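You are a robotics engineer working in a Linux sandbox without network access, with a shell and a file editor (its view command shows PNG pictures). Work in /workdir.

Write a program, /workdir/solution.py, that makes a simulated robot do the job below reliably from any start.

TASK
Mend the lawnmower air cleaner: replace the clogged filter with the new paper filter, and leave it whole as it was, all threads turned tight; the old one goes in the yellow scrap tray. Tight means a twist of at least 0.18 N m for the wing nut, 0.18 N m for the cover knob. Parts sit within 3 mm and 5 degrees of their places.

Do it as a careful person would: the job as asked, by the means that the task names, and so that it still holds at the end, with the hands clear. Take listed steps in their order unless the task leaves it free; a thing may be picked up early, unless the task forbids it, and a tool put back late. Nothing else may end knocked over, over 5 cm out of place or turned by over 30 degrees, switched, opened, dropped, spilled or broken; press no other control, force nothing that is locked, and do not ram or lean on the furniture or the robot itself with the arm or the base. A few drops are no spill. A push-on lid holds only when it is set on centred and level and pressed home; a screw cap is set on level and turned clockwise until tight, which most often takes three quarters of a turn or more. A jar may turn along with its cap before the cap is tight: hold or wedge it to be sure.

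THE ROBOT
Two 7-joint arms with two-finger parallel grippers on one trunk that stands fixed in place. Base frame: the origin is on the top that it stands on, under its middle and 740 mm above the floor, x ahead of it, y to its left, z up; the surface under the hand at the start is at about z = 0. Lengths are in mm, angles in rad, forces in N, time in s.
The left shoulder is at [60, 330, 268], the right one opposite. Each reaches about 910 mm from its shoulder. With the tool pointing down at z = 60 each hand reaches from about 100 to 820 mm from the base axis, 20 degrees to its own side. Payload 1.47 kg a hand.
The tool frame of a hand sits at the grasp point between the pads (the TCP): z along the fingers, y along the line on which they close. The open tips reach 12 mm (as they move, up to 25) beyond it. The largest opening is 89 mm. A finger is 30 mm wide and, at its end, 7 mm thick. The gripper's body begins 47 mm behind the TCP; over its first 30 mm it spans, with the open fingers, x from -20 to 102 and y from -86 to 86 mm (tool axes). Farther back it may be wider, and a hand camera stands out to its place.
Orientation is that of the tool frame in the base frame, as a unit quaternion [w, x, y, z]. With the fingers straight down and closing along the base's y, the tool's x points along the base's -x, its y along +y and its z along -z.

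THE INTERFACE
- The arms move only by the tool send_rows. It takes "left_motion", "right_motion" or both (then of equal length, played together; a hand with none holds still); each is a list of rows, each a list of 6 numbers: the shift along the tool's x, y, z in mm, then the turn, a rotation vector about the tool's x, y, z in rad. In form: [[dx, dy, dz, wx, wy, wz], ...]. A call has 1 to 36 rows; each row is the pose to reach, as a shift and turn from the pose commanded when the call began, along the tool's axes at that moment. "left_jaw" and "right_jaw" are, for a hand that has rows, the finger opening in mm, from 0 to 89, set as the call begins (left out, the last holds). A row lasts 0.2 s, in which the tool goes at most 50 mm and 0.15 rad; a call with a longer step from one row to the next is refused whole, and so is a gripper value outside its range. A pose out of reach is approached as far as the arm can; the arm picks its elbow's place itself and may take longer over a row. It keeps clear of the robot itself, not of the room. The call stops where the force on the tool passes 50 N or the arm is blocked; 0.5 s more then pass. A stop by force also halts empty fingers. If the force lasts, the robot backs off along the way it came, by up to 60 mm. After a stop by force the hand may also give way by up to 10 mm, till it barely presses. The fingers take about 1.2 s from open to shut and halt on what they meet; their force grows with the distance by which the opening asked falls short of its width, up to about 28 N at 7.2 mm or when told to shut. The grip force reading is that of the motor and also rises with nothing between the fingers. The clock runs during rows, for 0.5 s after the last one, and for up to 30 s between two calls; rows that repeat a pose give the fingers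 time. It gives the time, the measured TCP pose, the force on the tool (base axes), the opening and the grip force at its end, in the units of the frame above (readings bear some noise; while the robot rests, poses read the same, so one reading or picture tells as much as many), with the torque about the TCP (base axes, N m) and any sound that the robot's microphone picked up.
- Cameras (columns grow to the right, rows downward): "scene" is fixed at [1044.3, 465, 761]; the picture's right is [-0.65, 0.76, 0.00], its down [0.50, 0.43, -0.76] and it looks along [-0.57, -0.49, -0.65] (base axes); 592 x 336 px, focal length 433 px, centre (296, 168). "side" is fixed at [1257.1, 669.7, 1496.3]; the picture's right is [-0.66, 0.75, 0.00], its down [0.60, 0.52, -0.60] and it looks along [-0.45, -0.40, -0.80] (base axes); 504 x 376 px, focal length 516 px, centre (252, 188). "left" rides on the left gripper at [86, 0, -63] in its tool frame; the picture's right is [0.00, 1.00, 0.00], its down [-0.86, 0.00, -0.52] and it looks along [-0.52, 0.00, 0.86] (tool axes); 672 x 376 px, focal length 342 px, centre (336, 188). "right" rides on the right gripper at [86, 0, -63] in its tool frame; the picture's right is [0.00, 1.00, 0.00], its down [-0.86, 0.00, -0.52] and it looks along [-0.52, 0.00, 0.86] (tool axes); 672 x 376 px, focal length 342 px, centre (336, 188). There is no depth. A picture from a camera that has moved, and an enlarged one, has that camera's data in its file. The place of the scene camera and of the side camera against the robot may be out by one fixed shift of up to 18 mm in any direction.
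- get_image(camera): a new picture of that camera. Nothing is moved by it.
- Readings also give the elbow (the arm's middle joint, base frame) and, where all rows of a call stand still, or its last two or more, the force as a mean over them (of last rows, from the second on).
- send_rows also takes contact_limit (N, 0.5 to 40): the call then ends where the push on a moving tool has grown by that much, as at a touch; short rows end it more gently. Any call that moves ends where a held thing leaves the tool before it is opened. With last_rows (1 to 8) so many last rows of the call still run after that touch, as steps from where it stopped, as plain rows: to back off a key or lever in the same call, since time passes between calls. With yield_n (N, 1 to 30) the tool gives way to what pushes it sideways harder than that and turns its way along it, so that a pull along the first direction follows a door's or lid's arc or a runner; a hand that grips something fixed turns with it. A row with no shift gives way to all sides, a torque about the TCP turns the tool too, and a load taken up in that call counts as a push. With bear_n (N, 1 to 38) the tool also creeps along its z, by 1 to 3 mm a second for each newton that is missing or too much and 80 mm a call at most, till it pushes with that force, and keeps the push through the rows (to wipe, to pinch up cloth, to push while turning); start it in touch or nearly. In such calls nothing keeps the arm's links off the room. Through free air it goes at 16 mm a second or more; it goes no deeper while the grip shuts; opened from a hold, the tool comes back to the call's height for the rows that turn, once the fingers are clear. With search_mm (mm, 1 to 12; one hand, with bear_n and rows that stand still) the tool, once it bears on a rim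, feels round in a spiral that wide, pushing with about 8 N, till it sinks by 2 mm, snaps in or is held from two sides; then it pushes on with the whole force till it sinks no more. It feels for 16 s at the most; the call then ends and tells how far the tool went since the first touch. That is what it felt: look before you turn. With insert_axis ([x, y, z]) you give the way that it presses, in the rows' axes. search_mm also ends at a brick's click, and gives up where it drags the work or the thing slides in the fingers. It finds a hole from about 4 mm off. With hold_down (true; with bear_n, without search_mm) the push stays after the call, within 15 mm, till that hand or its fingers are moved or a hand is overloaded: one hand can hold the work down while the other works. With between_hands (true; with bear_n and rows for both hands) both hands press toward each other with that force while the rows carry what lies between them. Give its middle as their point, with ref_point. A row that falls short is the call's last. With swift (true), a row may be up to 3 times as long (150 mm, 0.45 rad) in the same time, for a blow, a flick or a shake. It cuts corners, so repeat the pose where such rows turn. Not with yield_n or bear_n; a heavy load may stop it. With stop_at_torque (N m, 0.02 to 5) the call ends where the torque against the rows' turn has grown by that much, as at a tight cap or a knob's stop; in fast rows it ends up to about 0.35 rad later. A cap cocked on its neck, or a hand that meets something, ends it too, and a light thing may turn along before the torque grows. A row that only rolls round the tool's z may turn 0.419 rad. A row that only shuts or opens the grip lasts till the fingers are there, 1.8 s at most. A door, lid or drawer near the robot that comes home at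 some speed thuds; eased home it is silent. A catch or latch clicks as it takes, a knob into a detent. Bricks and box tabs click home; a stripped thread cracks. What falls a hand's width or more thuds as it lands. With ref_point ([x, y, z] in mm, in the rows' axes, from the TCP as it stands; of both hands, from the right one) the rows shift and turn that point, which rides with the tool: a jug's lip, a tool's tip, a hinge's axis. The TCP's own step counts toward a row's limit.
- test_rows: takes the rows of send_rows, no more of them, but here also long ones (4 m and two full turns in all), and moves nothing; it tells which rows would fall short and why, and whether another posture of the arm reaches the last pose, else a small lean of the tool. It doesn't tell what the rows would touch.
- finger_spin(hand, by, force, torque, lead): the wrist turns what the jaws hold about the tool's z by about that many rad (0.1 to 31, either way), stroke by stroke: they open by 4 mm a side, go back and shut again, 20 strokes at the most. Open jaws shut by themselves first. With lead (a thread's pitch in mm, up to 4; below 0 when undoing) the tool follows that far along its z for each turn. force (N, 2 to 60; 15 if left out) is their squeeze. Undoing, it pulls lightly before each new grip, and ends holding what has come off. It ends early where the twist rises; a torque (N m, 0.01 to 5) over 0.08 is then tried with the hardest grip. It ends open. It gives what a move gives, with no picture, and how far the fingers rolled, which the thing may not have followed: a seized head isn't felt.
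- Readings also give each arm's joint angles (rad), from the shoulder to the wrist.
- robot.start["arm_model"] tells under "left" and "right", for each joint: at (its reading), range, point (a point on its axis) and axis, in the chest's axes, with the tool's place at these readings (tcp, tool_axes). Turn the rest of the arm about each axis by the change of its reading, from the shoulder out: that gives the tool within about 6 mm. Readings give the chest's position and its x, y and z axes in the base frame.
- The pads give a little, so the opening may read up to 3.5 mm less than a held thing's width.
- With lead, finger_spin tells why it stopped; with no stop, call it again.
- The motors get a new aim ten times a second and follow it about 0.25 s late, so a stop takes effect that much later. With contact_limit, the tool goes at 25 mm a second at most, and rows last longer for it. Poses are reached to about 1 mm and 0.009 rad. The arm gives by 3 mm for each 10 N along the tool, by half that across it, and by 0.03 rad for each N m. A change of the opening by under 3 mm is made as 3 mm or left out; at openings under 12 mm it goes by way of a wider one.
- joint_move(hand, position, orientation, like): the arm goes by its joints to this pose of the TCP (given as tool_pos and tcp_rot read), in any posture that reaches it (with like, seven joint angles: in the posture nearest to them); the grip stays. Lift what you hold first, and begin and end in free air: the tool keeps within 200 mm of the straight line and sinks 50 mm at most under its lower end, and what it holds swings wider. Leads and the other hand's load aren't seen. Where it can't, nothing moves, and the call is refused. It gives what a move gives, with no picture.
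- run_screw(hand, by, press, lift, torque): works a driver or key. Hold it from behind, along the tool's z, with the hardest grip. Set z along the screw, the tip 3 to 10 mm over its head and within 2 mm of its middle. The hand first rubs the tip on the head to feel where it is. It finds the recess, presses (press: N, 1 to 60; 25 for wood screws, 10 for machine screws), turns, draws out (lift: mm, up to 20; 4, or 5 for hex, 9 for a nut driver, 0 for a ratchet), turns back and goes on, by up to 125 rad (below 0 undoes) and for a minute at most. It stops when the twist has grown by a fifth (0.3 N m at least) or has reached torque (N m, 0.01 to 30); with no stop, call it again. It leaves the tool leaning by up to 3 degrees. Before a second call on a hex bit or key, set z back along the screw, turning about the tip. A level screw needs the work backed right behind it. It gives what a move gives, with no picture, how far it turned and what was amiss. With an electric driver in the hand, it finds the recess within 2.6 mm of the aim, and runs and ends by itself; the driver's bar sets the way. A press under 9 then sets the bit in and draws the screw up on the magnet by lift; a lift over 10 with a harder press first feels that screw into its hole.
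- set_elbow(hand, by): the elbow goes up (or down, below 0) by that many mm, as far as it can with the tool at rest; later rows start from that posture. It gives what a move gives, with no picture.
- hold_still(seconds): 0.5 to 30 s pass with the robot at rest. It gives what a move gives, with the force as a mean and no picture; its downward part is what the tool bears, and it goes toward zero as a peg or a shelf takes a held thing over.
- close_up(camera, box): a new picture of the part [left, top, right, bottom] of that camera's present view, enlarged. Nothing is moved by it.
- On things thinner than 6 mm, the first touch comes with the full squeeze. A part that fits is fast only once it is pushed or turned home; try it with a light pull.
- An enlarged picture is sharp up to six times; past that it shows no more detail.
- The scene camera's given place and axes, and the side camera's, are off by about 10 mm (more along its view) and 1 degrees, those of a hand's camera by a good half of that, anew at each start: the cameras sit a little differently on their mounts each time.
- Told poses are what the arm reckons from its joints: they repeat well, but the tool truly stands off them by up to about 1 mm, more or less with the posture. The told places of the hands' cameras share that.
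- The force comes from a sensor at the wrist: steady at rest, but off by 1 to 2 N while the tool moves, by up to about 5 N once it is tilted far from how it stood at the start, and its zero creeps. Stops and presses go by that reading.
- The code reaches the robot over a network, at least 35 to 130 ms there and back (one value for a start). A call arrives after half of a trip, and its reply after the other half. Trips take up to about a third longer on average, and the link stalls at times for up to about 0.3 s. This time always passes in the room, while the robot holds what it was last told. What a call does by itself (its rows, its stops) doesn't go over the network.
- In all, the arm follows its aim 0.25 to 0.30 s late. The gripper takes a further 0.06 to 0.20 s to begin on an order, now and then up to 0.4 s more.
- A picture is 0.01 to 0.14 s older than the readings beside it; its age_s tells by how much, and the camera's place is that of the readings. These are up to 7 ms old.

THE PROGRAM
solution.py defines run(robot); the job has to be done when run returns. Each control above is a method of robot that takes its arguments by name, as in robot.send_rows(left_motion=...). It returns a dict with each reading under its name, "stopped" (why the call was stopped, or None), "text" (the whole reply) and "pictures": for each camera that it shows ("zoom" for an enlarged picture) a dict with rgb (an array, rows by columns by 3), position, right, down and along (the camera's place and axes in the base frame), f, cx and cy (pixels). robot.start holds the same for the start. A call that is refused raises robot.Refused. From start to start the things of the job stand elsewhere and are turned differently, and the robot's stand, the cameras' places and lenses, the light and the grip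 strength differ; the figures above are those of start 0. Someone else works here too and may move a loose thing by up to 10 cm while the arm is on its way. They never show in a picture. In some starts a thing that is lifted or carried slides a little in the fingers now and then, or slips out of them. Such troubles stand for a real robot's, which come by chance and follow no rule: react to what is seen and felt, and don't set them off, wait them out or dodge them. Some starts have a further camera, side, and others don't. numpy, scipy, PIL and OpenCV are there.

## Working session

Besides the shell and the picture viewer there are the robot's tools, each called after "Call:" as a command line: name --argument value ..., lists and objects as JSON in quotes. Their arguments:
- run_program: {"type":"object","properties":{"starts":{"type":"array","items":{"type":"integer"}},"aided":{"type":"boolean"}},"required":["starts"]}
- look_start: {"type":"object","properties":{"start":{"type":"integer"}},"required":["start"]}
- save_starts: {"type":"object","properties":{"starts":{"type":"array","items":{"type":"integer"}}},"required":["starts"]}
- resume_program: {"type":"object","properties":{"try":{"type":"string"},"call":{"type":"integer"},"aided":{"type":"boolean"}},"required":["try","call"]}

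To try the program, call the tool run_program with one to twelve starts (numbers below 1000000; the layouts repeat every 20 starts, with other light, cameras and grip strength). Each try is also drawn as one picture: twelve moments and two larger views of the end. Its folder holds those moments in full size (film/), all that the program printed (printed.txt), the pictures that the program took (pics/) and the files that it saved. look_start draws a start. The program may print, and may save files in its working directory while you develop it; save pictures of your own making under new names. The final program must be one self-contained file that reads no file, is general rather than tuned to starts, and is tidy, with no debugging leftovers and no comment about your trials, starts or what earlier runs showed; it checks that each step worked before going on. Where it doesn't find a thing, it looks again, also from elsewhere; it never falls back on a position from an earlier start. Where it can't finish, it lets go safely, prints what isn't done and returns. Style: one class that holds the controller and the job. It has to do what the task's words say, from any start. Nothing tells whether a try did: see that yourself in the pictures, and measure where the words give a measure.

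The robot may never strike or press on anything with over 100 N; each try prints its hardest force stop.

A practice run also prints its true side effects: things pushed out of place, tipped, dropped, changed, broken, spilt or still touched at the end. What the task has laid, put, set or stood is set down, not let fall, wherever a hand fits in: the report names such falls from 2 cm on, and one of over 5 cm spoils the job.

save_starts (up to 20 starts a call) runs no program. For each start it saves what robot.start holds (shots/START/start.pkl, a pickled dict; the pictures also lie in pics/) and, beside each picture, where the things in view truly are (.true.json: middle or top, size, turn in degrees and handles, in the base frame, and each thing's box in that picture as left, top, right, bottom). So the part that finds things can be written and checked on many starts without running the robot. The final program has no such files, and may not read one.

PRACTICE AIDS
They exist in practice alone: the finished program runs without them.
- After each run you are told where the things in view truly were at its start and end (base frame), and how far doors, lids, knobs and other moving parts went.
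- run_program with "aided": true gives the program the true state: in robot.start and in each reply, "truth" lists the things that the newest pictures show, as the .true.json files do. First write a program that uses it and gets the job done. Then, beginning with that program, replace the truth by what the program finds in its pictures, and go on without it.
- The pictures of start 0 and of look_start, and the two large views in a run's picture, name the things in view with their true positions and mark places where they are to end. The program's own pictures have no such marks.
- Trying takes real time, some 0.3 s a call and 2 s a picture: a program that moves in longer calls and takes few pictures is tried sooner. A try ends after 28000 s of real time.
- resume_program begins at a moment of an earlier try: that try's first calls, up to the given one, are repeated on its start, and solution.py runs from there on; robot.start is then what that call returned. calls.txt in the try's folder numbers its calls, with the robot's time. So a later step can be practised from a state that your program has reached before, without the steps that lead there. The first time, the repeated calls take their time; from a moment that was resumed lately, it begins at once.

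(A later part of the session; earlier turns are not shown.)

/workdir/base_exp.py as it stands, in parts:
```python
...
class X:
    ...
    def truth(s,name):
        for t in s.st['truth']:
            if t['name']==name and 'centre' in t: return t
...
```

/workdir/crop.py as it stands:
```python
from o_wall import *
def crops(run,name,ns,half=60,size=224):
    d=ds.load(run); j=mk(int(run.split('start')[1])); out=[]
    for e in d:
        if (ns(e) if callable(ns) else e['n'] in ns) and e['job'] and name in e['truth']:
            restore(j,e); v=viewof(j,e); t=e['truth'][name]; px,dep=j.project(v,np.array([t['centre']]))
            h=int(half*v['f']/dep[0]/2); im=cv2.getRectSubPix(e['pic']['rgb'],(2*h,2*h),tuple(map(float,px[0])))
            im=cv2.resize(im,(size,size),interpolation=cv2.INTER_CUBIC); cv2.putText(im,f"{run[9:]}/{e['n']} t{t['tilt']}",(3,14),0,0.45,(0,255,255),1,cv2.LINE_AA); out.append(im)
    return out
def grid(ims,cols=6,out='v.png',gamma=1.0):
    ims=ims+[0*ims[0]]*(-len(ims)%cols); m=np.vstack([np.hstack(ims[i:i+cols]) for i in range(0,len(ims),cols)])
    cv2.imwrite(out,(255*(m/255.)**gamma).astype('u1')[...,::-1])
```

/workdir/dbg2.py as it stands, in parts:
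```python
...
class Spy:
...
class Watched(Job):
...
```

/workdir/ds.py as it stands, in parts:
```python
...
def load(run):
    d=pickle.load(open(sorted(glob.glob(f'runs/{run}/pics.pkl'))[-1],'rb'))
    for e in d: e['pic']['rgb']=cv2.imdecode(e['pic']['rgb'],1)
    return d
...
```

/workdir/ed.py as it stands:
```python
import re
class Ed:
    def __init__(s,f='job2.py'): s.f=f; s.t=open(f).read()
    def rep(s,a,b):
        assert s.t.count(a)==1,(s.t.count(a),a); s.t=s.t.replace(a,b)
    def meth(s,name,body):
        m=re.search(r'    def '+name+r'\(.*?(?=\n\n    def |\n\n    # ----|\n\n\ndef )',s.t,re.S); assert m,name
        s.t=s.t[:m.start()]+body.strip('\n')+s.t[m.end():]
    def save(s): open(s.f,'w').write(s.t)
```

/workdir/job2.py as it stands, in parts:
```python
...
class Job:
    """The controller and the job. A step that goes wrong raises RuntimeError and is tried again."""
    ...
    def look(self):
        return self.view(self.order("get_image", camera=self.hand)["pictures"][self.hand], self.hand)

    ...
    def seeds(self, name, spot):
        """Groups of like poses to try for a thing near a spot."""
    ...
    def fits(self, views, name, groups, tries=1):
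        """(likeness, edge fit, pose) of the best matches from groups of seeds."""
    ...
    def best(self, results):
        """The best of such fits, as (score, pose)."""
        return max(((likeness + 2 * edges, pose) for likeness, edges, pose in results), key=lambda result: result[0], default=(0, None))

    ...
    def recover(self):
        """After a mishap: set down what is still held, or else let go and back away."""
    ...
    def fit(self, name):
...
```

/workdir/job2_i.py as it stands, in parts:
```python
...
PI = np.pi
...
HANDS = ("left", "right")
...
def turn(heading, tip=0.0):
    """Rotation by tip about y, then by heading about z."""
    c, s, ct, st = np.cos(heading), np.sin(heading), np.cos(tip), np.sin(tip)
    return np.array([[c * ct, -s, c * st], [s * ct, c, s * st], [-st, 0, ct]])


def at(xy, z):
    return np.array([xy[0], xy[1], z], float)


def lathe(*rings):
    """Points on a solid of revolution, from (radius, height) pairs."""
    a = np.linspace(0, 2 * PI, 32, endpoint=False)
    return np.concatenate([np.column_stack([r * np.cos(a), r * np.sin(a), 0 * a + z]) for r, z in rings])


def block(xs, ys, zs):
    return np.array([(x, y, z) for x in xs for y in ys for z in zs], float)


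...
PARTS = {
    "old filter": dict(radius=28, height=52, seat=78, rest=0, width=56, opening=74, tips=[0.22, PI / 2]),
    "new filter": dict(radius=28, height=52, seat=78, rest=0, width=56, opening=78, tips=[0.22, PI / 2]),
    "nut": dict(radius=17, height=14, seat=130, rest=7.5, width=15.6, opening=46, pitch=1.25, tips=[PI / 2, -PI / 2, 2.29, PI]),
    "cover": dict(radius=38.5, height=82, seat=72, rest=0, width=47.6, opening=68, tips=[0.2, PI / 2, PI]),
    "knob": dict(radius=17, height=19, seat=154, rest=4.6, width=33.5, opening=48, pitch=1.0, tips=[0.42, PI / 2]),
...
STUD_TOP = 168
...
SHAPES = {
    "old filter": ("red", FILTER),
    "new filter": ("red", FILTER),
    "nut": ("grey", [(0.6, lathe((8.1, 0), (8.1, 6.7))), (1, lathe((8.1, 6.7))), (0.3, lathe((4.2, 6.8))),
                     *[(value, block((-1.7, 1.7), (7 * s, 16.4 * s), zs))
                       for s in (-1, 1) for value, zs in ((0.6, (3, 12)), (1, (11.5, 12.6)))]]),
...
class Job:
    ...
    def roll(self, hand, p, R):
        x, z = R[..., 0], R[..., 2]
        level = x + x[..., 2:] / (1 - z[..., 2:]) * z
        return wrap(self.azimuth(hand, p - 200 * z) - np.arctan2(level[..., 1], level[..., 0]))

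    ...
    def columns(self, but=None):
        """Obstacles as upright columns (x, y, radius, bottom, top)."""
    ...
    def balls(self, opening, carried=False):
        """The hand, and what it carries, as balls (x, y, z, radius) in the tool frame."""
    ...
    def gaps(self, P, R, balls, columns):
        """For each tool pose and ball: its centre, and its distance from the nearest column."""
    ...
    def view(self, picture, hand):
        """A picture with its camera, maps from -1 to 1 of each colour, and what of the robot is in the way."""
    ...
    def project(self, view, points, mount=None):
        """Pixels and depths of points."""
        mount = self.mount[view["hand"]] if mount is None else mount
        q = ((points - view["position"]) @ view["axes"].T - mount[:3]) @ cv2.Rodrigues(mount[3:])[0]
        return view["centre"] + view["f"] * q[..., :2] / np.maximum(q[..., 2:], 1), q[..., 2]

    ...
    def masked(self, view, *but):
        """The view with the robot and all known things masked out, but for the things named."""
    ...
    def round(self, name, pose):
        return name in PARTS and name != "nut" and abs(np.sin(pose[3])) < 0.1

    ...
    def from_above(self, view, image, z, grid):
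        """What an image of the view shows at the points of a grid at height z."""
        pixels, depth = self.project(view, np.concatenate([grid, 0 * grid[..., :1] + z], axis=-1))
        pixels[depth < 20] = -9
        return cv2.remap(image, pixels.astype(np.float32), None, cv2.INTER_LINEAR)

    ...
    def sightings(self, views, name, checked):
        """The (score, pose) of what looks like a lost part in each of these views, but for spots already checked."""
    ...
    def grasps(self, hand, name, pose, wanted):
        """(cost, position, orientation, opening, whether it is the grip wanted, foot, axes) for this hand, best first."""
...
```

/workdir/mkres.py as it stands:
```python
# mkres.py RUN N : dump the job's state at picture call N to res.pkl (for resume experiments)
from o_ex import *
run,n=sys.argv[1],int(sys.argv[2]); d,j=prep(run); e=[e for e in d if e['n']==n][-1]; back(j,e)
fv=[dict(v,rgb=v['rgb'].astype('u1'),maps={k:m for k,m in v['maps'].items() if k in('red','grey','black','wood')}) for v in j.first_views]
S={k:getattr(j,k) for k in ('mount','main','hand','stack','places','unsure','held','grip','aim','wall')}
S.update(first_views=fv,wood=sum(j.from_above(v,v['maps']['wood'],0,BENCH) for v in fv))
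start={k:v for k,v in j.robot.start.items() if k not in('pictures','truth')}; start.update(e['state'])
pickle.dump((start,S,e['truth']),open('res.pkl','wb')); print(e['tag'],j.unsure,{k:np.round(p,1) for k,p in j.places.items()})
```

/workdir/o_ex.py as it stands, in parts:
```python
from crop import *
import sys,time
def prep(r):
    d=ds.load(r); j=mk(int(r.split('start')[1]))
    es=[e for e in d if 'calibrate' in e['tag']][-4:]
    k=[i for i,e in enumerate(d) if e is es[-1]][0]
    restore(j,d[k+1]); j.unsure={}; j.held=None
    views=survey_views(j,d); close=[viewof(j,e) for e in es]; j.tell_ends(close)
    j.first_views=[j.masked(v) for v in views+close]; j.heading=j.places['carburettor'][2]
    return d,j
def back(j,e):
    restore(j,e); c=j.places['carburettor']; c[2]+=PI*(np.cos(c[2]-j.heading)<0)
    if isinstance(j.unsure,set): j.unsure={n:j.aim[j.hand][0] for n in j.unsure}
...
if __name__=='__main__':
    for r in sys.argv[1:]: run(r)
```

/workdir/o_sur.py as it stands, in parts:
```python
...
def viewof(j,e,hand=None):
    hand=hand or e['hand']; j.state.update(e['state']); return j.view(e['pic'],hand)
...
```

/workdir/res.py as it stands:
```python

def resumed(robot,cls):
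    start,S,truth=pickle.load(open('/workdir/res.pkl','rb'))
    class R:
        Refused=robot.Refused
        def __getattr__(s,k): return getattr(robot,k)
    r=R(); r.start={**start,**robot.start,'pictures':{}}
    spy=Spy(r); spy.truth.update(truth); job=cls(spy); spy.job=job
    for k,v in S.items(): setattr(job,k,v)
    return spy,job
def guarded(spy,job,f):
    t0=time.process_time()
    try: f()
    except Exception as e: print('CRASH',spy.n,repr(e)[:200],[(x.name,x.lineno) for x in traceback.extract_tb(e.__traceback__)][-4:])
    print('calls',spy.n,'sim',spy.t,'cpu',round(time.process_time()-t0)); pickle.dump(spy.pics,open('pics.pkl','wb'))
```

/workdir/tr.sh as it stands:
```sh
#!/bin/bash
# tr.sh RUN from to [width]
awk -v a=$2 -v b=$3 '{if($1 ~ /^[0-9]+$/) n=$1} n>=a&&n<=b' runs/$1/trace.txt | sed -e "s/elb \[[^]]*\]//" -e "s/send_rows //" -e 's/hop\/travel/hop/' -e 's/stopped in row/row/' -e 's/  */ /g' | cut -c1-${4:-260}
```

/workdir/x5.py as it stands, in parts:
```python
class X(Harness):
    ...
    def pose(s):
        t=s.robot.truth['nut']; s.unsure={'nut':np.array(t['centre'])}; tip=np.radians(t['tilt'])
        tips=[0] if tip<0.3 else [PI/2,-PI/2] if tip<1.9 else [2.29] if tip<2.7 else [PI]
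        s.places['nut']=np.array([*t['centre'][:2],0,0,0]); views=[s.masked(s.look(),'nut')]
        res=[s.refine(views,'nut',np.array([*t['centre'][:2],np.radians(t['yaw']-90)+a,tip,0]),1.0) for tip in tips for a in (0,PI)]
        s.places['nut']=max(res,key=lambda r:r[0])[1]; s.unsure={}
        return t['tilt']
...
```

View /workdir/v.png

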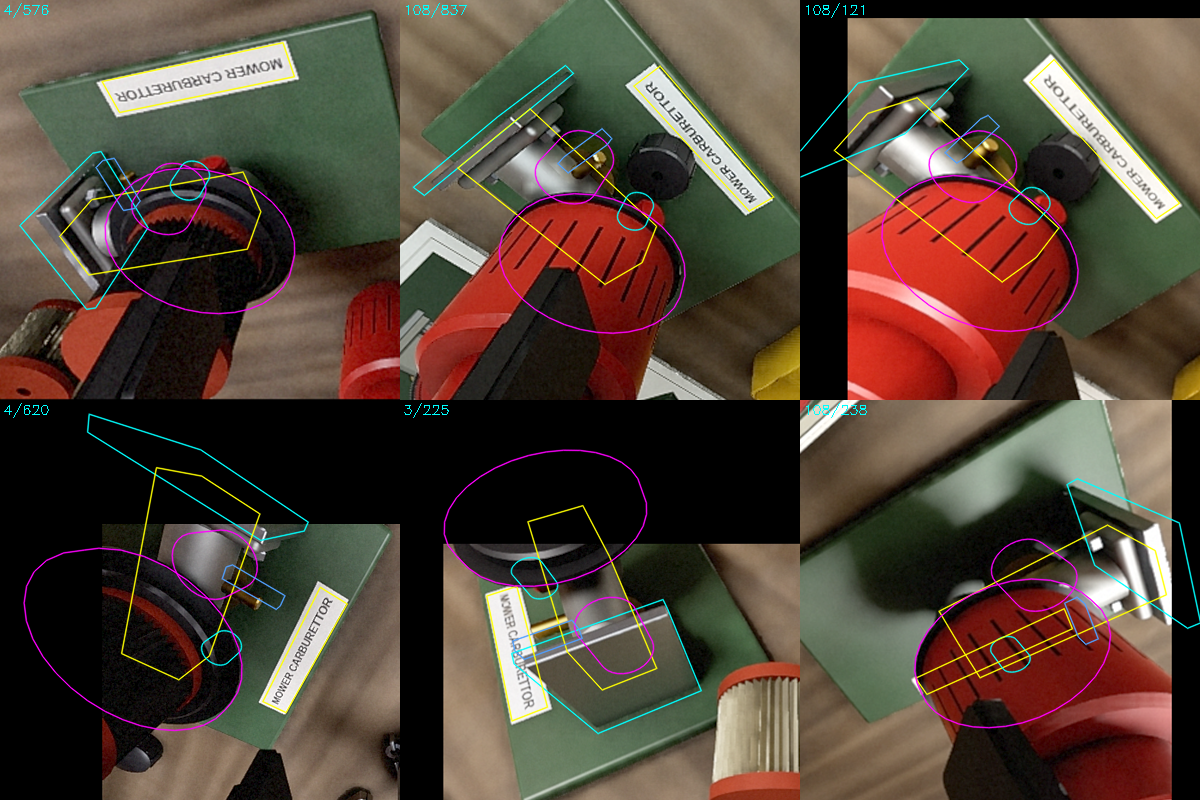

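```bash
cd /workdir && cat > p16.py <<'E'
from ed import Ed
e=Ed()
e.rep('''MAST = [''','''# The rest of the carburettor: bracket, barrel, bowl, filter base and stud; and the label on its plate.
PLATE = 12
BODY = [block((58, 76), (-29, 29), (PLATE, 72)), block((-15, 60), (-14, 14), (32, 68)), lathe((16, 14), (16, 40)) + (35, 0, 0),
        lathe((43, 68), (43, 78)), lathe((6, 78), (6, STUD_TOP))]
LABEL = block((-52, 52), (-68, -45), [PLATE])
MAST = [''')
e.rep('''                local = [(u, v, 25, 0, 9) for u in (-72, -24, 24, 72) for v in (-47, 0, 47)]
                local += [(60, 0, 32, 0, 76), (14, 0, 34, 0, 76), (0, 0, 42, 60, 76), (0, 0, 8, 0, STUD_TOP)]
''','''                local = [(u, v, 25, 0, PLATE - 2) for u in (-72, -24, 24, 72) for v in (-47, 0, 47)]
                local += [(68, v, 10, 0, 72) for v in (-21, -7, 7, 21)] + [(52, 0, 18, 28, 68), (35, 0, 16, 0, 64), (35, -25, 10, 42, 52)]
                local += [(0, 0, 17, 30, 76), (0, -22, 9, 38, 54), (0, 0, 42, 68, 76), (0, 0, 8, 76, STUD_TOP)]
''')
e.rep('''                body = [lathe((44, 60), (44, 78)), lathe((6, 78), (6, STUD_TOP)), block((-20, 80), (-24, 24), (12, 66))]
                hidden += [points @ turn(pose[2]).T + at(pose, 0) for points in body]
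''','''                hidden += [points @ turn(pose[2]).T + at(pose, 0) for points in BODY + [LABEL] * ("knob" not in but)]
''')
e.rep('(("carburettor", (95, 70), 9.6)','(("carburettor", (95, 70), PLATE)')
e.rep('''        maps = dict(red=''','''        plain = 0.22 + cast + rg - gb  # neither green nor yellow
        maps = dict(red=''')
e.rep('''/ 0.3, (0.22 + cast + rg - gb) / 0.12),
                    black=(-1.9 - np.log(np.maximum(warm * np.exp(light - level), 0.02))) / 0.8,''','''/ 0.3, plain / 0.12),
                    black=np.minimum((-1.9 - np.log(np.maximum(warm * np.exp(light - level), 0.02))) / 0.8, (plain + 0.05) / 0.15),''')
e.meth('novelty','''
    def novelty(self, views, name, spot):
        """Below 0 where something of a part's colour was all along. The nut, which mirrors what is near it, gets credit for being new."""
        grid, z = spot[:2] + np.mgrid[-1:1:25j, -1:1:25j].T * PARTS[name]["radius"], PARTS[name]["height"] / 2
        colour = SHAPES[name][0]
        now, before = (np.median([np.maximum(0, self.from_above(view, view["maps"][shade], z, grid)).mean() for view in group
                                  if self.from_above(view, view["seen"], z, grid).mean() > 0.5] or [0.05])
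                       for group, shade in ((views, colour), (self.first_views, colour.replace("black", "grey"))))
        if name == "nut":  # it fills no more than a third of the square around it
            return np.clip(1.5 * min(now, 0.6 - now) - 3 * before, -0.3, 0.3)
        return np.clip(1.5 * now - 3 * before, -0.3, 0)
''')
e.rep('if score < 0.55:','if score < 0.6:')
e.save()
E
python p16.py; cat o_sight.py | head -30; cat > t_c.py <<'E'
from o_ex import *
d,j=prep('038_start108'); ims=[]
for n in (59,70,73,109,121,837,434,439,641):
    e=[e for e in d if e['n']==n][0]; back(j,e); j.places.pop('knob',None); j.unsure={'knob':np.array([260,50,200.])}; t=e['truth']['knob']; v=viewof(j,e)
    s=j.sightings([v],'knob',[]); print(n,[(round(a,2),np.round(p[:2]-t['centre'][:2]),round(p[3],1),p[4]) for a,p in sorted(s,key=lambda x:-x[0])[:3]])
    if n<130 or n==837:
        v=j.masked(v,'knob'); px,dep=j.project(v,np.array([t['centre']])); h=int(160*v['f']/dep[0]/2); c=tuple(map(float,px[0]))
        ims.append(cv2.resize(cv2.getRectSubPix(np.dstack([((v['maps']['black']+1)*127).astype('u1')]*3),(2*h,2*h),c),(180,180)))
grid(ims,6)
E
python t_c.py
```

```text
from o_ex import *
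# sightings in every view taken while a part was lost
for r in sys.argv[1:]:
    d,j=prep(r); seen={}
    for e in d:
        if not e['job'] or not e['job']['unsure'] or 'examine' not in e['tag'] or 'look_around' in e['tag']: continue
        name=sorted(e['job']['unsure'])[0]; t=e['truth'][name]; key=(name,t['tilt'],t['yaw'])
        seen[key]=seen.get(key,0)+1
        if seen[key]>4: continue
        back(j,e); j.places.pop(name,None); j.unsure[name]=np.array(t['centre'])+(100,0,0); v=viewof(j,e); t0=time.time()
        px,dep=j.project(v,np.array([t['centre']])); u,w=px[0]; vis=0<=u<672 and 0<=w<376 and j.masked(v,name)['seen'][int(w),int(u)]
        res=sorted(j.sightings([v],name,[]),key=lambda x:-x[0])
        print(r,e['n'],name,t['tilt'],'vis' if vis else '---',' | '.join(f"{s:.2f} {'TRUE' if np.linalg.norm(p[:2]-t['centre'][:2])<30 else np.round(p[:2])}" for s,p in res),round(time.time()-t0),flush=True)
59 [(np.float64(1.1), array([ 1., -1.]), np.float64(0.0), np.float64(12.0)), (np.float64(0.35), array([-198.,  282.]), np.float64(1.6), np.float64(0.0))]
70 [(np.float64(0.95), array([-1.,  3.]), np.float64(0.4), np.float64(12.0)), (np.float64(0.32), array([-264.,  -30.]), np.float64(1.6), np.float64(0.0))]
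73 [(np.float64(1.0), array([ 1., -1.]), np.float64(0.0), np.float64(12.0))]
109 [(np.float64(0.87), array([-1., -3.]), np.float64(0.0), np.float64(12.0)), (np.float64(0.42), array([76., 65.]), np.float64(1.6), np.float64(0.0)), (np.float64(0.4), array([16., 62.]), np.float64(0.4), np.float64(12.0))]
121 [(np.float64(1.08), array([ 0., -0.]), np.float64(0.0), np.float64(12.0)), (np.float64(0.44), array([-39.,   3.]), np.float64(1.6), np.float64(12.0))]
837 [(np.float64(1.12), array([ 1., -2.]), np.float64(0.0), np.float64(12.0)), (np.float64(0.81), array([-6.,  3.]), np.float64(1.6), np.float64(12.0)), (np.float64(0.77), array([-39.,   6.]), np.float64(1.6), np.float64(12.0))]
434 [(np.float64(0.26), array([-417.,  248.]), np.float64(0.4), np.float64(0.0)), (np.float64(0.22), array([-217.,  434.]), np.float64(0.4), np.float64(0.0)), (np.float64(0.21), array([-236.,  416.]), np.float64(0.4), np.float64(0.0))]
439 [(np.float64(0.82), array([-337.,  345.]), np.float64(1.6), np.float64(0.0)), (np.float64(0.62), array([155., 200.]), np.float64(1.6), np.float64(0.0)), (np.float64(0.47), array([175., 173.]), np.float64(1.6), np.float64(0.0))]
641 [(np.float64(1.33), array([24., 46.]), np.float64(1.6), np.float64(12.0)), (np.float64(0.74), array([ 28., 147.]), np.float64(0.4), np.float64(0.0)), (np.float64(0.66), array([-17.,   7.]), np.float64(0.4), np.float64(12.0))]
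```

View /workdir/v.png

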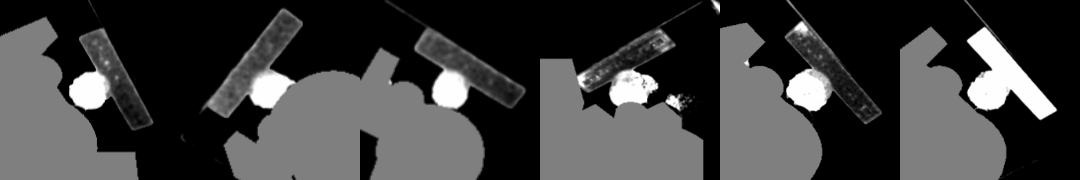

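```bash
cd /workdir && cat > p17.py <<'E'
from ed import Ed
e=Ed()
e.rep('''black=np.minimum((-1.9 - np.log(np.maximum(warm * np.exp(light - level), 0.02))) / 0.8, (plain + 0.05) / 0.15),''',
'''black=np.minimum.reduce([(-1.9 - np.log(np.maximum(warm * np.exp(light - level), 0.02))) / 0.8,
                                             (plain + 0.05) / 0.15, (level + 0.4 - light) / 0.25]),''')
e.save()
E
python p17.py; python t_c.py | sed 's/np.float64//g; s/array//g' | cut -c1-200; head -12 o_loc.py o_knobstud.py
```

```text
59 [((1.12), ([ 2., -0.]), (0.0), (12.0)), ((0.35), ([-198.,  282.]), (1.6), (0.0))]
70 [((1.02), ([-2.,  3.]), (0.4), (12.0)), ((0.32), ([-264.,  -30.]), (1.6), (0.0))]
73 [((1.03), ([ 1., -1.]), (0.0), (12.0))]
109 [((0.9), ([-1., -3.]), (0.0), (12.0)), ((0.42), ([76., 65.]), (1.6), (0.0))]
121 [((1.11), ([ 0., -1.]), (0.0), (12.0))]
837 [((1.28), ([ 1., -2.]), (0.0), (12.0)), ((0.51), ([ 15., 153.]), (1.6), (0.0))]
434 []
439 [((0.62), ([155., 200.]), (1.6), (0.0)), ((0.47), ([175., 173.]), (1.6), (0.0))]
641 [((0.75), ([3., 4.]), (0.4), (12.0)), ((0.54), ([ 63., 179.]), (1.6), (0.0)), ((0.53), ([ 56., 183.]), (0.0), (0.0))]
==> o_loc.py <==
from o_ex import *
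import glob,collections
out=collections.defaultdict(list)
for r in sorted(sum([glob.glob(f'runs/{a}*') for a in sys.argv[1:]],[])):
    r=r[5:]
    try: d,j=prep(r)
    except Exception as x: print(r,repr(x)); continue
    notes=[]; j.note=lambda *a: notes.append(a)
    for e in d:
        if e['job'] and ('pick/locate' in e['tag'] or 'set_down/locate' in e['tag']):
            back(j,e); p=j.tool(e['hand'])[0]
            c=[n for n in j.places if n in PARTS]

==> o_knobstud.py <==
from o_wall import *
S={}
for r in sorted(glob.glob('runs/02[2356]_*')):
    run=r[5:]; d=ds.load(run); j=mk(int(run.split('start')[1]))
    for e in d:
        if 'view_carburettor' not in e['tag'] or not e['job'] or e['held']: continue
        st=e['job']['stack']; top=st[-1] if st else None
        name={'knob':'knob','cover':'knob'}.get(top)
        if not name: continue
        e['job'].pop('fallen',0); restore(j,e); v=j.masked(viewof(j,e),name,'carburettor'); seat=np.array([*j.places['carburettor'][:2],0,0,PARTS[name]['seat']])
        s=max((j.likeness(v,SHAPES[name][0],j.pieces(name,seat+(0,0,0,0,h))),h) for h in range(0,45,4))
        S.setdefault(top,[]).append((round(s[0],2),s[1]))
```

```bash
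cd /workdir && sed -i 's/for r in sys.argv\[1:\]: run(r)/for r in sys.argv[1:]: run(r,os.environ.get("ONLY"))/; s/^import sys,time/import sys,time,os/' o_ex.py && (ONLY=knob python o_ex.py 038_start108 034_start12 034_start4 > a.txt 2>&1 &  ONLY=knob python o_ex.py 031_start7 034_start9 034_start1 031_start4 > b.txt 2>&1; wait); cat a.txt b.txt | cut -c5-100
```

```text
start108 91 3 knob off311 180 113.0 -> None 0.15=-0.12 0.13 t0.4 | 0.13=-0.13 0.13 t0.4 2
start108 106 3 knob off287 180 113.0 -> None 0.21=0.02 0.09 t0.4 | 0.18=-0.00 0.09 t0.4 2
start108 121 3 knob off102 180 113.0 -> None 0.11=0.00 0.05 t1.6 | 0.11=0.00 0.05 t1.6 1
start108 136 3 knob off341 180 113.0 -> None 0.44=0.09 0.17 t1.6 | 0.42=0.09 0.16 t1.6 2
start108 152 3 knob off40 180 113.0 -> 90 14 [-4.  -1.1] z12 0.76=0.36 0.20 t1.6 | 0.71=0.35 0.1
start108 167 3 knob off351 180 113.0 -> None 0.37=0.05 0.16 t0.4 | 0.35=0.05 0.15 t1.6 2
start108 182 3 knob off297 180 113.0 -> None 0.29=0.03 0.13 t1.6 | 0.20=-0.07 0.13 t1.6 2
start108 198 3 knob off104 180 113.0 -> None 0.12=0.04 0.04 t1.6 | 0.11=0.03 0.04 t1.6 3
start108 210 3 knob off260 180 113.0 -> None 0.22=0.05 0.08 t1.6 | 0.20=0.05 0.07 t1.6 1
start108 222 3 knob off306 180 113.0 -> None 0.30=0.12 0.09 t1.6 | 0.30=0.14 0.08 t1.6 2
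start108 238 3 knob off134 180 113.0 -> None 0.26=0.03 0.11 t1.6 | 0.20=0.03 0.09 t1.6 2
start108 251 3 knob off92 180 113.0 -> None 0.26=0.09 0.08 t1.6 | 0.24=0.10 0.07 t1.6 2
start108 269 3 knob off107 180 113.0 -> None 0.16=0.03 0.07 t1.6 | 0.16=0.02 0.07 t1.6 2
start108 282 3 knob off175 180 113.0 -> None 0.22=0.01 0.10 t1.6 | 0.18=0.01 0.09 t1.6 1
start108 294 3 knob off348 180 113.0 -> None 0.20=0.02 0.09 t1.6 | 0.20=0.02 0.09 t1.6 2
start108 303 3 knob off343 180 113.0 -> None 0.03=-0.00 0.02 t0.0 | 0.03=-0.00 0.02 t1.6 1
start108 312 3 knob off396 180 113.0 -> None 0.26=0.02 0.12 t1.6 | 0.20=0.01 0.09 t1.6 1
start108 321 3 knob off422 180 113.0 -> None 0.04=-0.00 0.02 t1.6 | 0.03=-0.00 0.02 t0.4 1
start108 330 3 knob off513 180 113.0 -> None -0.06=-0.15 0.05 t1.6 | -0.06=-0.15 0.04 t0.4 1
start108 339 3 knob off508 180 113.0 -> None 0.12=-0.05 0.09 t1.6 | 0.09=-0.08 0.09 t1.6 2
start108 368 3 knob off541 180 113.0 -> None -0.08=-0.15 0.04 t0.4 | -0.08=-0.15 0.03 t0.4 1
start108 377 3 knob off528 180 113.0 -> None -0.04=-0.15 0.06 t1.6 | -0.04=-0.15 0.06 t0.0 1
start108 386 3 knob off438 180 113.0 -> None 0.32=-0.02 0.17 t1.6 | 0.28=-0.01 0.14 t1.6 2
start108 395 3 knob off472 180 113.0 -> None 0.10=-0.03 0.07 t0.4 | 0.07=-0.03 0.05 t0.4 2
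start108 404 3 knob off494 180 113.0 -> None -0.02=-0.14 0.06 t1.6 | -0.03=-0.14 0.06 t0.4 1
start108 413 3 knob off477 180 113.0 -> None -0.07=-0.11 0.02 t1.6 | -0.09=-0.13 0.02 t0.4 1
start108 419 1 knob off301 180 113.0 -> None 0.46=-0.07 0.27 t1.6 | 0.42=-0.11 0.26 t1.6 1
start108 474 3 knob off154 180 113.0 -> None 0.27=0.03 0.12 t0.4 | 0.26=0.02 0.12 t0.4 2
start108 498 3 knob off188 180 113.0 -> None 0.34=0.07 0.13 t1.6 | 0.32=0.04 0.14 t0.0 2
start108 510 3 knob off264 180 113.0 -> None 0.34=0.08 0.13 t1.6 | 0.26=0.07 0.10 t1.6 2
start108 519 3 knob off327 180 113.0 -> None 0.29=0.09 0.10 t1.6 | 0.26=0.08 0.09 t0.4 2
start108 528 3 knob off115 180 113.0 -> None 0.23=0.06 0.09 t0.0 | 0.19=0.04 0.07 t0.4 2
start108 538 3 knob off90 180 113.0 -> None 0.30=0.07 0.12 t1.6 | 0.28=0.07 0.10 t1.6 1
start108 557 3 knob off49 180 113.0 -> None 0.25=0.03 0.11 t1.6 | 0.18=0.02 0.08 t0.4 1
start108 571 1 knob off206 180 113.0 -> None 0.14=-0.00 0.07 t1.6 | 0.14=-0.00 0.07 t1.6 0
start108 641 3 knob off154 180 113.0 -> None 0.47=0.10 0.19 t1.6 | 0.46=0.09 0.19 t1.6 2
start108 685 3 knob off159 180 113.0 -> None 0.28=0.05 0.11 t1.6 | 0.27=0.02 0.12 t0.4 2
start108 719 3 knob off227 180 113.0 -> None 0.21=0.02 0.10 t1.6 | 0.21=0.02 0.09 t0.4 1
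start108 731 3 knob off163 180 113.0 -> None 0.35=0.07 0.14 t1.6 | 0.34=0.06 0.14 t1.6 2
start108 761 3 knob off210 180 113.0 -> None 0.16=-0.00 0.08 t1.6 | 0.12=0.02 0.05 t0.0 1
start108 777 3 knob off257 180 113.0 -> None 0.39=0.07 0.16 t1.6 | 0.30=0.07 0.12 t1.6 2
start108 786 3 knob off407 180 113.0 -> None 0.20=0.05 0.07 t1.6 | 0.17=0.05 0.06 t1.6 2
start108 795 3 knob off506 180 113.0 -> None 0.21=0.04 0.09 t1.6 | 0.21=0.04 0.08 t1.6 2
start108 804 3 knob off243 180 113.0 -> None 0.39=0.00 0.20 t0.4 | 0.36=0.01 0.17 t0.4 2
start108 822 3 knob off42 180 113.0 -> None 0.47=0.12 0.18 t1.6 | 0.45=0.11 0.17 t1.6 1
start108 849 3 knob off214 180 113.0 -> 90 221 [211.3 -43.5] z0 0.72=-0.03 0.38 t1.6 | 0.69=-0.0
start12 101 3 knob off3 180 88.0 -> 180 180 [-1.8 -1.1] z0 1.04=0.53 0.25 t3.1 | 0.80=0.43 0.18 
start12 135 3 knob off3 90 -132.0 -> 90 496 [ 0.4 -1.6] z0 1.11=0.56 0.28 t1.6 | 1.05=0.56 0.25 
start12 165 3 knob off8 0 -122.0 -> 0 -0 [-1.2 -1.3] z0 1.32=0.58 0.37 t0.0 | 1.32=0.58 0.37 t0.
start4 201 3 knob off2 154 28.0 -> 156 355 [-0.   1.9] z0 1.21=0.61 0.30 t2.7 | 1.19=0.60 0.29 t
start4 218 3 knob off2 155 29.0 -> 156 379 [-0.2  0.6] z0 1.19=0.60 0.30 t2.7 | 1.17=0.60 0.29 t
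start4 239 3 knob off7 180 96.0 -> 180 180 [0.7 0.2] z0 1.14=0.60 0.27 t3.1 | 0.76=0.41 0.17 t0.
start4 261 3 knob off33 0 38.0 -> 0 -0 [-0.6  0.4] z0 1.28=0.55 0.36 t0.0 | 1.28=0.55 0.36 t0.0 
start7 78 3 knob off3 180 -22.0 -> 180 180 [-0.  -0.4] z0 1.10=0.57 0.26 t3.1 | 0.71=0.39 0.16 t
start7 101 3 knob off5 90 150.0 -> 90 240 [1.2 1.2] z0 1.15=0.48 0.33 t1.6 | 1.14=0.48 0.33 t1.6
start7 124 3 knob off2 0 126.0 -> 0 -0 [-0.3 -0.2] z0 1.27=0.54 0.36 t0.0 | 0.72=0.41 0.16 t0.4 
start9 324 3 knob off2 180 55.0 -> 180 180 [0.3 2.1] z0 0.92=0.46 0.23 t3.1 | 0.61=0.29 0.16 t1.
start9 346 3 knob off9 180 -119.0 -> 180 180 [0.4 0.2] z0 1.00=0.51 0.24 t3.1 | 0.67=0.38 0.14 t
start9 368 3 knob off4 90 -15.0 -> 90 255 [0.8 1.8] z0 1.15=0.49 0.33 t1.6 | 1.14=0.49 0.33 t1.6
start9 389 3 knob off9 0 66.0 -> 0 -0 [0.3 0.5] z0 1.14=0.47 0.33 t0.0 | 1.13=0.47 0.33 t0.0 2
start1 82 3 knob off416 180 34.0 -> None 0.39=0.14 0.13 t1.6 | 0.39=0.12 0.13 t1.6 2
start1 94 3 knob off350 180 34.0 -> None 0.40=0.15 0.13 t1.6 | 0.39=0.15 0.12 t1.6 2
start1 103 3 knob off273 180 34.0 -> None 0.43=0.09 0.17 t1.6 | 0.39=0.08 0.16 t1.6 3
start1 112 3 knob off483 180 34.0 -> None 0.36=0.12 0.12 t1.6 | 0.33=0.10 0.11 t1.6 2
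start1 122 3 knob off242 180 34.0 -> None -0.08=-0.08 0.00 t0.0 | -0.08=-0.08 0.00 t0.4 1
start1 131 3 knob off2 180 34.0 -> 180 180 [-0.8  1.8] z0 0.93=0.23 0.35 t3.1 | 0.92=0.23 0.34 t
start1 153 3 knob off37 180 117.0 -> 180 180 [-0.6  0.3] z0 0.86=0.26 0.30 t3.1 | 0.51=0.19 0.16
start1 176 3 knob off3 90 -31.0 -> 90 240 [-0.1  1.5] z0 0.98=0.28 0.35 t1.6 | 0.98=0.28 0.35 t1
start1 198 3 knob off4 0 16.0 -> 0 0 [-0.3  0.3] z0 1.20=0.29 0.45 t0.0 | 1.19=0.29 0.45 t0.0 2
start4 78 3 knob off2 90 -85.0 -> 90 366 [-0.6  0.2] z0 1.07=0.48 0.30 t1.6 | 1.07=0.47 0.30 t1.
start4 102 3 knob off17 180 171.0 -> 180 180 [0.8 0.9] z0 1.21=0.60 0.30 t3.1 | 1.21=0.60 0.30 t
start4 125 3 knob off7 90 -18.0 -> 90 253 [-0.   2.2] z0 1.28=0.56 0.36 t1.6 | 1.28=0.56 0.36 t1
start4 147 3 knob off10 0 -14.0 -> 0 0 [-0.7  0.6] z0 1.26=0.57 0.35 t0.0 | 1.26=0.57 0.35 t0.0 
```

```bash
cd /workdir && cat > p18.py <<'E'
from ed import Ed
e=Ed()
e.rep('''        score, pose = self.best(self.fits(views, name, [seeds for spot in spots for seeds in self.seeds(name, spot)]))
''','''        fits = self.fits(views, name, [seeds for spot in spots for seeds in self.seeds(name, spot)])
        score, pose = self.best(fit for fit in fits if fit[0] > 0.15)
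''')
e.save()
E
python p18.py; cat > har2.py <<'E'

CAP=1000; DROPS=4; CHANCE={'knob':0.4,'nut':0.4,'cover':0.25,'old filter':0.3,'new filter':0.35}; SEED=0
class Dropper(Watched):
    left=DROPS; rng=None
    def order(s,c,**k):
        if s.robot.n>CAP: raise KeyError('cap')
        return Watched.order(s,c,**k)
    def examine(s,name):
        n=s.robot.n; Watched.examine(s,name); t=s.robot.truth[name]; p=s.places.get(name)
        if p is None: print(f" [stud {t['centre'][2]:.0f} t{t['tilt']}]",end=''); return
        d=np.linalg.norm(p[:2]-t['centre'][:2]); ok=abs(abs(np.degrees(p[3]))-t['tilt'])<15 and d<4; c=s.places['carburettor']
        print(f" {t['tilt']}"+('P' if p[4]>8 else '')+(f"<{s.robot.n-n}>" if s.robot.n-n>30 else '')+('' if ok else f"(!est {np.degrees(p[3]):.0f} d{d:.0f} c{s.robot.n})"),end='')
    def play(s,poses,jaw=None,**limits):
        s.rng=s.rng or np.random.default_rng(SEED+int(abs(s.state['right_tool_pos'][0]*10)))
        fr=[x.name for x in traceback.extract_stack()]
        if s.held and s.held not in s.stack and s.true_grip and s.left and 'hop' in fr and fr[-2]=='travel' and 'recover' not in fr and len(poses)>3:
            near=[i for i,(p,R) in enumerate(poses[:-1]) if p[2]>150 and np.linalg.norm((p[:2]-s.places['carburettor'][:2]))<150]
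            if near and s.rng.random()<CHANCE[s.held]:
                k=max(0,s.rng.choice(near)-2); s.left-=1; name=s.held
                if k: Watched.play(s,poses[:k])
                Watched.play(s,poses[k:k+5],min(89,s.width+20)); print(f"\n c{s.robot.n} {name}:",end='')
                raise Slip('slip')
        return Watched.play(s,poses,jaw,**limits)
    def attempt(s,step,*a):
        print('STEP',step.__name__,a,file=s.robot.f,flush=True)
        for trial in range(6):
            try:
                if trial: Job.recover(s)
                return step(*a)
            except (RuntimeError,s.robot.Refused) as e:
                print('TROUBLE',e,file=s.robot.f,flush=True); trouble=str(e)
                if not isinstance(e,Slip): print(f" {{c{s.robot.n} {trouble[:48]}}}",end='')
        raise RuntimeError(trouble)
class Slip(RuntimeError): pass
def run(robot):
    spy=Spy(robot); job=Dropper(spy); spy.job=job; t0=time.process_time()
    try: job.run()
    except Exception as e:
        print('CRASH',spy.n,repr(e)[:200],[(x.name,x.lineno) for x in traceback.extract_tb(e.__traceback__)][-4:])
    print('main',job.main,'calls',spy.n,'sim',spy.t,'cpu',round(time.process_time()-t0))
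    pickle.dump(spy.pics,open('pics.pkl','wb'))
QUIET=True
E
cp job2.py job2_j.py; cat job2.py dbg2.py > solution.py; python -c "import solution"
```

```text
(no output)
```

Call:
run_program --starts '[108]' --aided true

```text
start 108: the program ran to its end; ended at 721 s after 350 calls; force stops 0; side effects: none; picture: runs/039_start108/film.png
truly, at the start (base frame, mm): mower carburettor middle [337.0, -6.0, 84.0], turned -144.0 degrees; paper filter middle [189.0, -177.0, 26.0], turned -164.0 degrees; air filter cover middle [337.0, -6.0, 113.0], turned -144.0 degrees; cover knob middle [337.0, -6.0, 163.0], turned -144.0 degrees; yellow scrap tray top [515.0, 150.0, 4.0], turned -135.0 degrees; yellow scrap tray middle [515.0, 150.0, 18.0], turned -135.0 degrees; leaflet middle [586.0, -74.0, 133.0], turned -138.0 degrees; pliers middle [282.0, 355.0, 8.0], turned -137.0 degrees
truly, at the end (base frame, mm): mower carburettor middle [337.0, -6.0, 84.0], turned -145.0 degrees; paper filter middle [337.0, -6.0, 104.0], turned 156.0 degrees; air filter cover middle [337.0, -5.0, 113.0], turned -140.0 degrees; cover knob middle [337.0, -6.0, 164.0], turned 34.0 degrees; clogged filter middle [516.0, 149.0, 30.0], turned -75.0 degrees; yellow scrap tray top [515.0, 150.0, 4.0], turned -135.0 degrees; leaflet middle [586.0, -74.0, 133.0], turned -138.0 degrees; yellow scrap tray middle [515.0, 150.0, 18.0], turned -135.0 degrees
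   SLID old filter [-1. -1. 32.] [-1. -1. 38.] w 54.0 call 149 341.8 scrap/hop/travel
  at call 165 fit/fetch/pick/slide Trouble: a pose was out of reach.
The new filter is fitted, both threads are tight and the old filter is in the tray.
main right calls 350 sim 720.5 cpu 23
```

```bash
cd /workdir && ./tr.sh 039_start108 156 172 330; python mkres.py 038_start108 59; cat > x6.py <<'E'

def run(robot):
    spy,j=resumed(robot,Dropper); j.left=0
    def f():
        j.attempt(j.remove,'knob'); j.look(); print(spy.truth['knob']['centre'],spy.truth['knob']['tilt'],spy.truth['carburettor']['centre'])
    guarded(spy,j,f)
E
cat job2.py dbg2.py har2.py res.py x6.py > solution.py
```

```text
156 352.0 r scrap/set_down/travel [515.7 149.3 146.9] lean 0.0 q [ 0.6 1.3 -1.6] F [-0.1, 0.0, -0.1] Tz -0.01 w 73.6 None 
157 get_image scrap/set_down/locate/look taken
 NOTE old filter 0.48 0.37 d[0.6 0.5] h75/-75.0 tip0.0 z4 | 0.46 0.37 d[0.6 0.5] h75/-75.0 tip0.0 z4
STEP fit ('new filter',)
158 test_rows fetch/pick/first_in_reach/reaches every row is in reach
159 354.9 r fetch/pick/hop [382.3 16.4 205.1] lean 0.0 q [ 0.2 1. -1.2] F [0.0, -0.2, -0.1] Tz -0.01 w 76.5 None 
160 357.2 r fetch/pick/hop [ 190.5 -175.3 188.3] lean 0.0 q [-0.5 1.4 -0.4] F [0.0, -0.2, 0.2] Tz 0.0 w 76.5 None 
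161 358.4 set_elbow r pick/hop/mind_elbow [ 190.6 -175.2 188.5] lean 0.0 q [-0.2 1.3 -0.7] F [0.0, 0.0, 0.1] Tz 0.0 w 76.5 None ['right hand out of reach, approached as far as the arm can: row 1']
162 359.6 r fetch/pick/hop [ 190.4 -175.5 98.4] lean 0.0 q [-0.5 1. -0.6] F [-0.1, -0.1, 0.0] Tz 0.0 w 76.5 None 
163 get_image fetch/pick/locate/look taken
 NOTE new filter 0.76 0.36 d[0.3 0.9] h0/-164.0 tip0.0 z0 | 0.76 0.36 d[0.3 0.8] h0/-164.0 tip0.0 z0
164 360.6 r fit/fetch/pick/travel [ 189.8 -177. 98.3] lean 0.0 q [-0.5 1. -0.5] F [0.0, -0.2, 0.1] Tz 0.0 w 76.5 None 
165 364.5 r fit/fetch/pick/slide [ 189.9 -176.5 58.5] lean 0.0 q [-0.4 0.7 -0.7] F [-0.1, -0.1, 0.0] Tz 0.0 w 76.5 None ["right hand out of reach, approached as far as the arm can: row 16 (row 16: the arm would meet the robot's body; short by 5.0 mm and 0.0 rad)"]
TROUBLE a pose was out of reach
166 367.5 r recover/recover [ 189.3 -176.5 118.1] lean 0.0 q [-0.4 1.1 -0.6] F [0.1, 0.0, 0.0] Tz -0.01 w 76.5 None 
167 test_rows fetch/pick/first_in_reach/reaches right hand would fall short: row 8 (row 8: the arm would meet the robot's body; short by 8.0 mm and 0.0 rad; another posture of the arm reaches the last pose)
168 test_rows fetch/pick/first_in_reach/reaches right hand would fall short: row 11 (row 11: the arm would meet the robot's body; short by 11.0 mm and 0.0 rad; another posture of the arm reaches the last pose)
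169 test_rows fetch/pick/first_in_reach/reaches right hand would fall short: row 7, 8 (row 7: the arm would meet the robot's body; short by 7.0 mm and 0.0 rad; another posture of the arm reaches the last pose)
170 test_rows fetch/pick/first_in_reach/reaches right hand would fall short: row 14 (row 14: the arm would meet the robot's body; short by 11.0 mm and 0.0 rad; another posture of the arm reaches the last pose)
171 test_rows fetch/pick/first_in_reach/reaches right hand would fall short: row 12, 14 (row 12: the arm would meet the robot's body; short by 10.0 mm and 0.0 rad; another posture of the arm reaches the last pose)
172 test_rows fetch/pick/first_in_reach/reaches right hand would fall short: row 17 (row 17: the arm would meet the robot's body; short by 11.0 mm and 0.0 rad; another posture of the arm reaches the last pose)
remove/fetch/examine/look {'knob': array([229.2,  92.8, 222.6])} {'leaflet': array([584.2, -76.5,  -2.4,   0. ,   0. ]), 'carburettor': array([337.5,  -6. ,   3.8,   0. ,   0. ]), 'tray': array([515.9, 148.3,   0.8,   0. ,   0. ]), 'new filter': array([ 190.1, -174.4,    0. ,    0. ,    0. ])}
```

Call:
resume_program --try "038_start108" --call 59 --aided true

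```text
start 108: the program ran to its end; ended at 192 s after 30 calls; force stops 0; side effects: none; picture: runs/040_start108/film.png
truly, at the start (base frame, mm): mower carburettor middle [337.0, -6.0, 84.0], turned -144.0 degrees; paper filter middle [189.0, -177.0, 26.0], turned -164.0 degrees; air filter cover middle [337.0, -6.0, 113.0], turned -144.0 degrees; cover knob middle [337.0, -6.0, 163.0], turned -144.0 degrees; yellow scrap tray top [515.0, 150.0, 4.0], turned -135.0 degrees; yellow scrap tray middle [515.0, 150.0, 18.0], turned -135.0 degrees; leaflet middle [586.0, -74.0, 133.0], turned -138.0 degrees; pliers middle [282.0, 355.0, 8.0], turned -137.0 degrees
truly, at the end (base frame, mm): mower carburettor middle [337.0, -6.0, 84.0], turned -144.0 degrees; paper filter middle [189.0, -177.0, 26.0], turned -164.0 degrees; air filter cover middle [337.0, -6.0, 113.0], turned -144.0 degrees; cover knob middle [312.0, 17.0, 22.0], turned 113.0 degrees; yellow scrap tray top [515.0, 150.0, 4.0], turned -135.0 degrees; leaflet middle [586.0, -74.0, 133.0], turned -138.0 degrees; yellow scrap tray middle [515.0, 150.0, 18.0], turned -135.0 degrees; pliers middle [282.0, 355.0, 8.0], turned -137.0 degrees
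 180P(!est 0 d1 c16) {c20 no way of reaching the knob was found} {c22 no way of reaching the knob was found} {c24 no way of reaching the knob was found} {c26 no way of reaching the knob was found} {c28 no way of reaching the knob was found} {c30 no way of reaching the knob was found}CRASH 30 RuntimeError('no way of reaching the knob was found') [('guarded', 1437), ('f', 1444), ('attempt', 1415)]
calls 30 sim 191.9 cpu 3
```

```bash
cd /workdir && grep "NOTE hole" runs/040_start108/trace.txt; ./tr.sh 040_start108 16 21 250; cat > t_c.py <<'E'
from o_ex import *
d,j=prep('038_start108'); e=[e for e in d if e['n']==59][0]; back(j,e)
print(j.stack,j.wall,(np.array([312,17])-j.places['carburettor'][:2])@turn(j.places['carburettor'][2])[:2,:2])
for tip in (0,PI):
  pose=np.array([312,17,0,tip,12.]); j.places['knob']=pose
  for hand in HANDS:
    G=j.grasps(hand,'knob',pose,0.0)
    for o in G[:2]:
        cost,p,R,op=o[:4]; balls=j.balls(op); cols=j.columns('knob'); c,g=j.gaps(p[None],R[None],balls,cols)
        print(tip,hand,round(cost,1),'z',R[:,2].round(2),'op',op,'roll',round(float(j.roll(hand,p,R)),2),[(tuple(balls[i,:3].round().astype(int).tolist()),round(float(g[0,i]))) for i in np.argsort(g[0])[:4]])
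E
python t_c.py; cat > t_c2.py <<'E'
from o_ex import *
d=ds.load('040_start108'); print([(e['n'],e['tag'][-20:]) for e in d])
ims=[cv2.resize(e['pic']['rgb'],(504,282)) for e in d if 'look_around' in e['tag']]; grid(ims,2,gamma=0.7)
E
python t_c2.py
```

```text
   NOTE hole [0.25 0.36 1.14]
16 get_image examine/examine/look_around/look taken
 NOTE knob 0.40 0.21 d[ 0.3 -0.9] h-0/113.0 tip0.0 z12 | 0.34 0.15 d[0.5 3.7] h60/113.0 tip0.4 z12 | 0.34 0.15 d[0.6 3.7] h419/113.0 tip0.4 z12 | 0.33 0.16 d[-2.1 1.9] h198/113.0 tip0.4 z12 | 0.33 0.16 d[-1.4 3.8] h134/113.0 tip0.4 z12 | 0.30 0.14 d[
 NOTE hole [0.25 0.36 1.14]
17 177.0 r use/stow/hop [366.3 86.9 399.4] lean 0.0 q [-0.1 1.6 0. ] F [0.1, -0.1, -0.3] Tz 0.01 w 88.8 None 
18 179.2 r use/stow/hop [ 372.6 -197.7 400.2] lean 0.0 q [ 0.1 1.6 -0.1] F [0.1, 0.0, -0.3] Tz 0.0 w 88.8 None 
19 180.0 l fetch/pick/first_in_reach/go_home [386.5 667.3 400.2] lean 0.0 q [-0. 1.6 2. ] F [0.0, -0.2, -0.2] Tz 0.0 w 88.8 None 
20 183.1 joint_move l fetch/pick/first_in_reach/go_home [350.2 164.5 379.9] lean 0.0 q [ 0. 1.6 -0. ] F [0.0, -0.2, -0.2] Tz 0.0 w 88.8 None 
TROUBLE no way of reaching the knob was found
21 184.0 l fetch/pick/first_in_reach/go_home [350.6 164.8 380.2] lean 0.0 q [ 0. 1.6 -0. ] F [0.2, -0.1, -0.1] Tz 0.0 w 88.8 None 
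['old filter', 'nut', 'cover'] (array([ 0.70535386, -0.70885536]), np.float64(624.2763360658685)) [  7.41172702 -33.51462295]
0 left 201.1 z [ 0.45 -0.68 -0.58] op 53.5 roll 0.15 [((86, 0, -66), -13), ((7, 33, -3), -3), ((9, 30, 16), -1), ((0, 30, 16), 6)]
0 left 205.7 z [ 0.58 -0.58 -0.58] op 53.5 roll -0.19 [((86, 0, -66), -13), ((7, 33, -3), -8), ((9, 30, 16), -4), ((0, 30, 16), 1)]
0 right 220.3 z [ 0.58 -0.58 -0.58] op 53.5 roll 2.08 [((86, 0, -66), -13), ((7, 33, -3), -8), ((9, 30, 16), -4), ((0, 30, 16), 1)]
0 right 226.6 z [ 0.58 -0.58 -0.58] op 42.5 roll 2.08 [((86, 0, -66), -13), ((7, 27, -3), -9), ((9, 24, 18), -3), ((-7, 27, -3), 2)]
3.141592653589793 left 213.0 z [ 0.45 -0.68 -0.58] op 53.5 roll 0.15 [((86, 0, -66), -13), ((7, 33, -3), -3), ((9, 30, 16), -1), ((0, 30, 16), 6)]
3.141592653589793 left 217.6 z [ 0.58 -0.58 -0.58] op 53.5 roll -0.19 [((86, 0, -66), -13), ((7, 33, -3), -8), ((9, 30, 16), -4), ((0, 30, 16), 1)]
3.141592653589793 right 232.2 z [ 0.58 -0.58 -0.58] op 53.5 roll 2.08 [((86, 0, -66), -13), ((7, 33, -3), -8), ((9, 30, 16), -4), ((0, 30, 16), 1)]
3.141592653589793 right 238.4 z [ 0.58 -0.58 -0.58] op 42.5 roll 2.08 [((86, 0, -66), -13), ((7, 27, -3), -9), ((9, 24, 18), -3), ((-7, 27, -3), 2)]
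[(1, 'examine/examine/look'), (5, 'or/look_at_stud/look'), (9, 'ine/look_around/look'), (12, 'ine/look_around/look'), (16, 'ine/look_around/look')]
```

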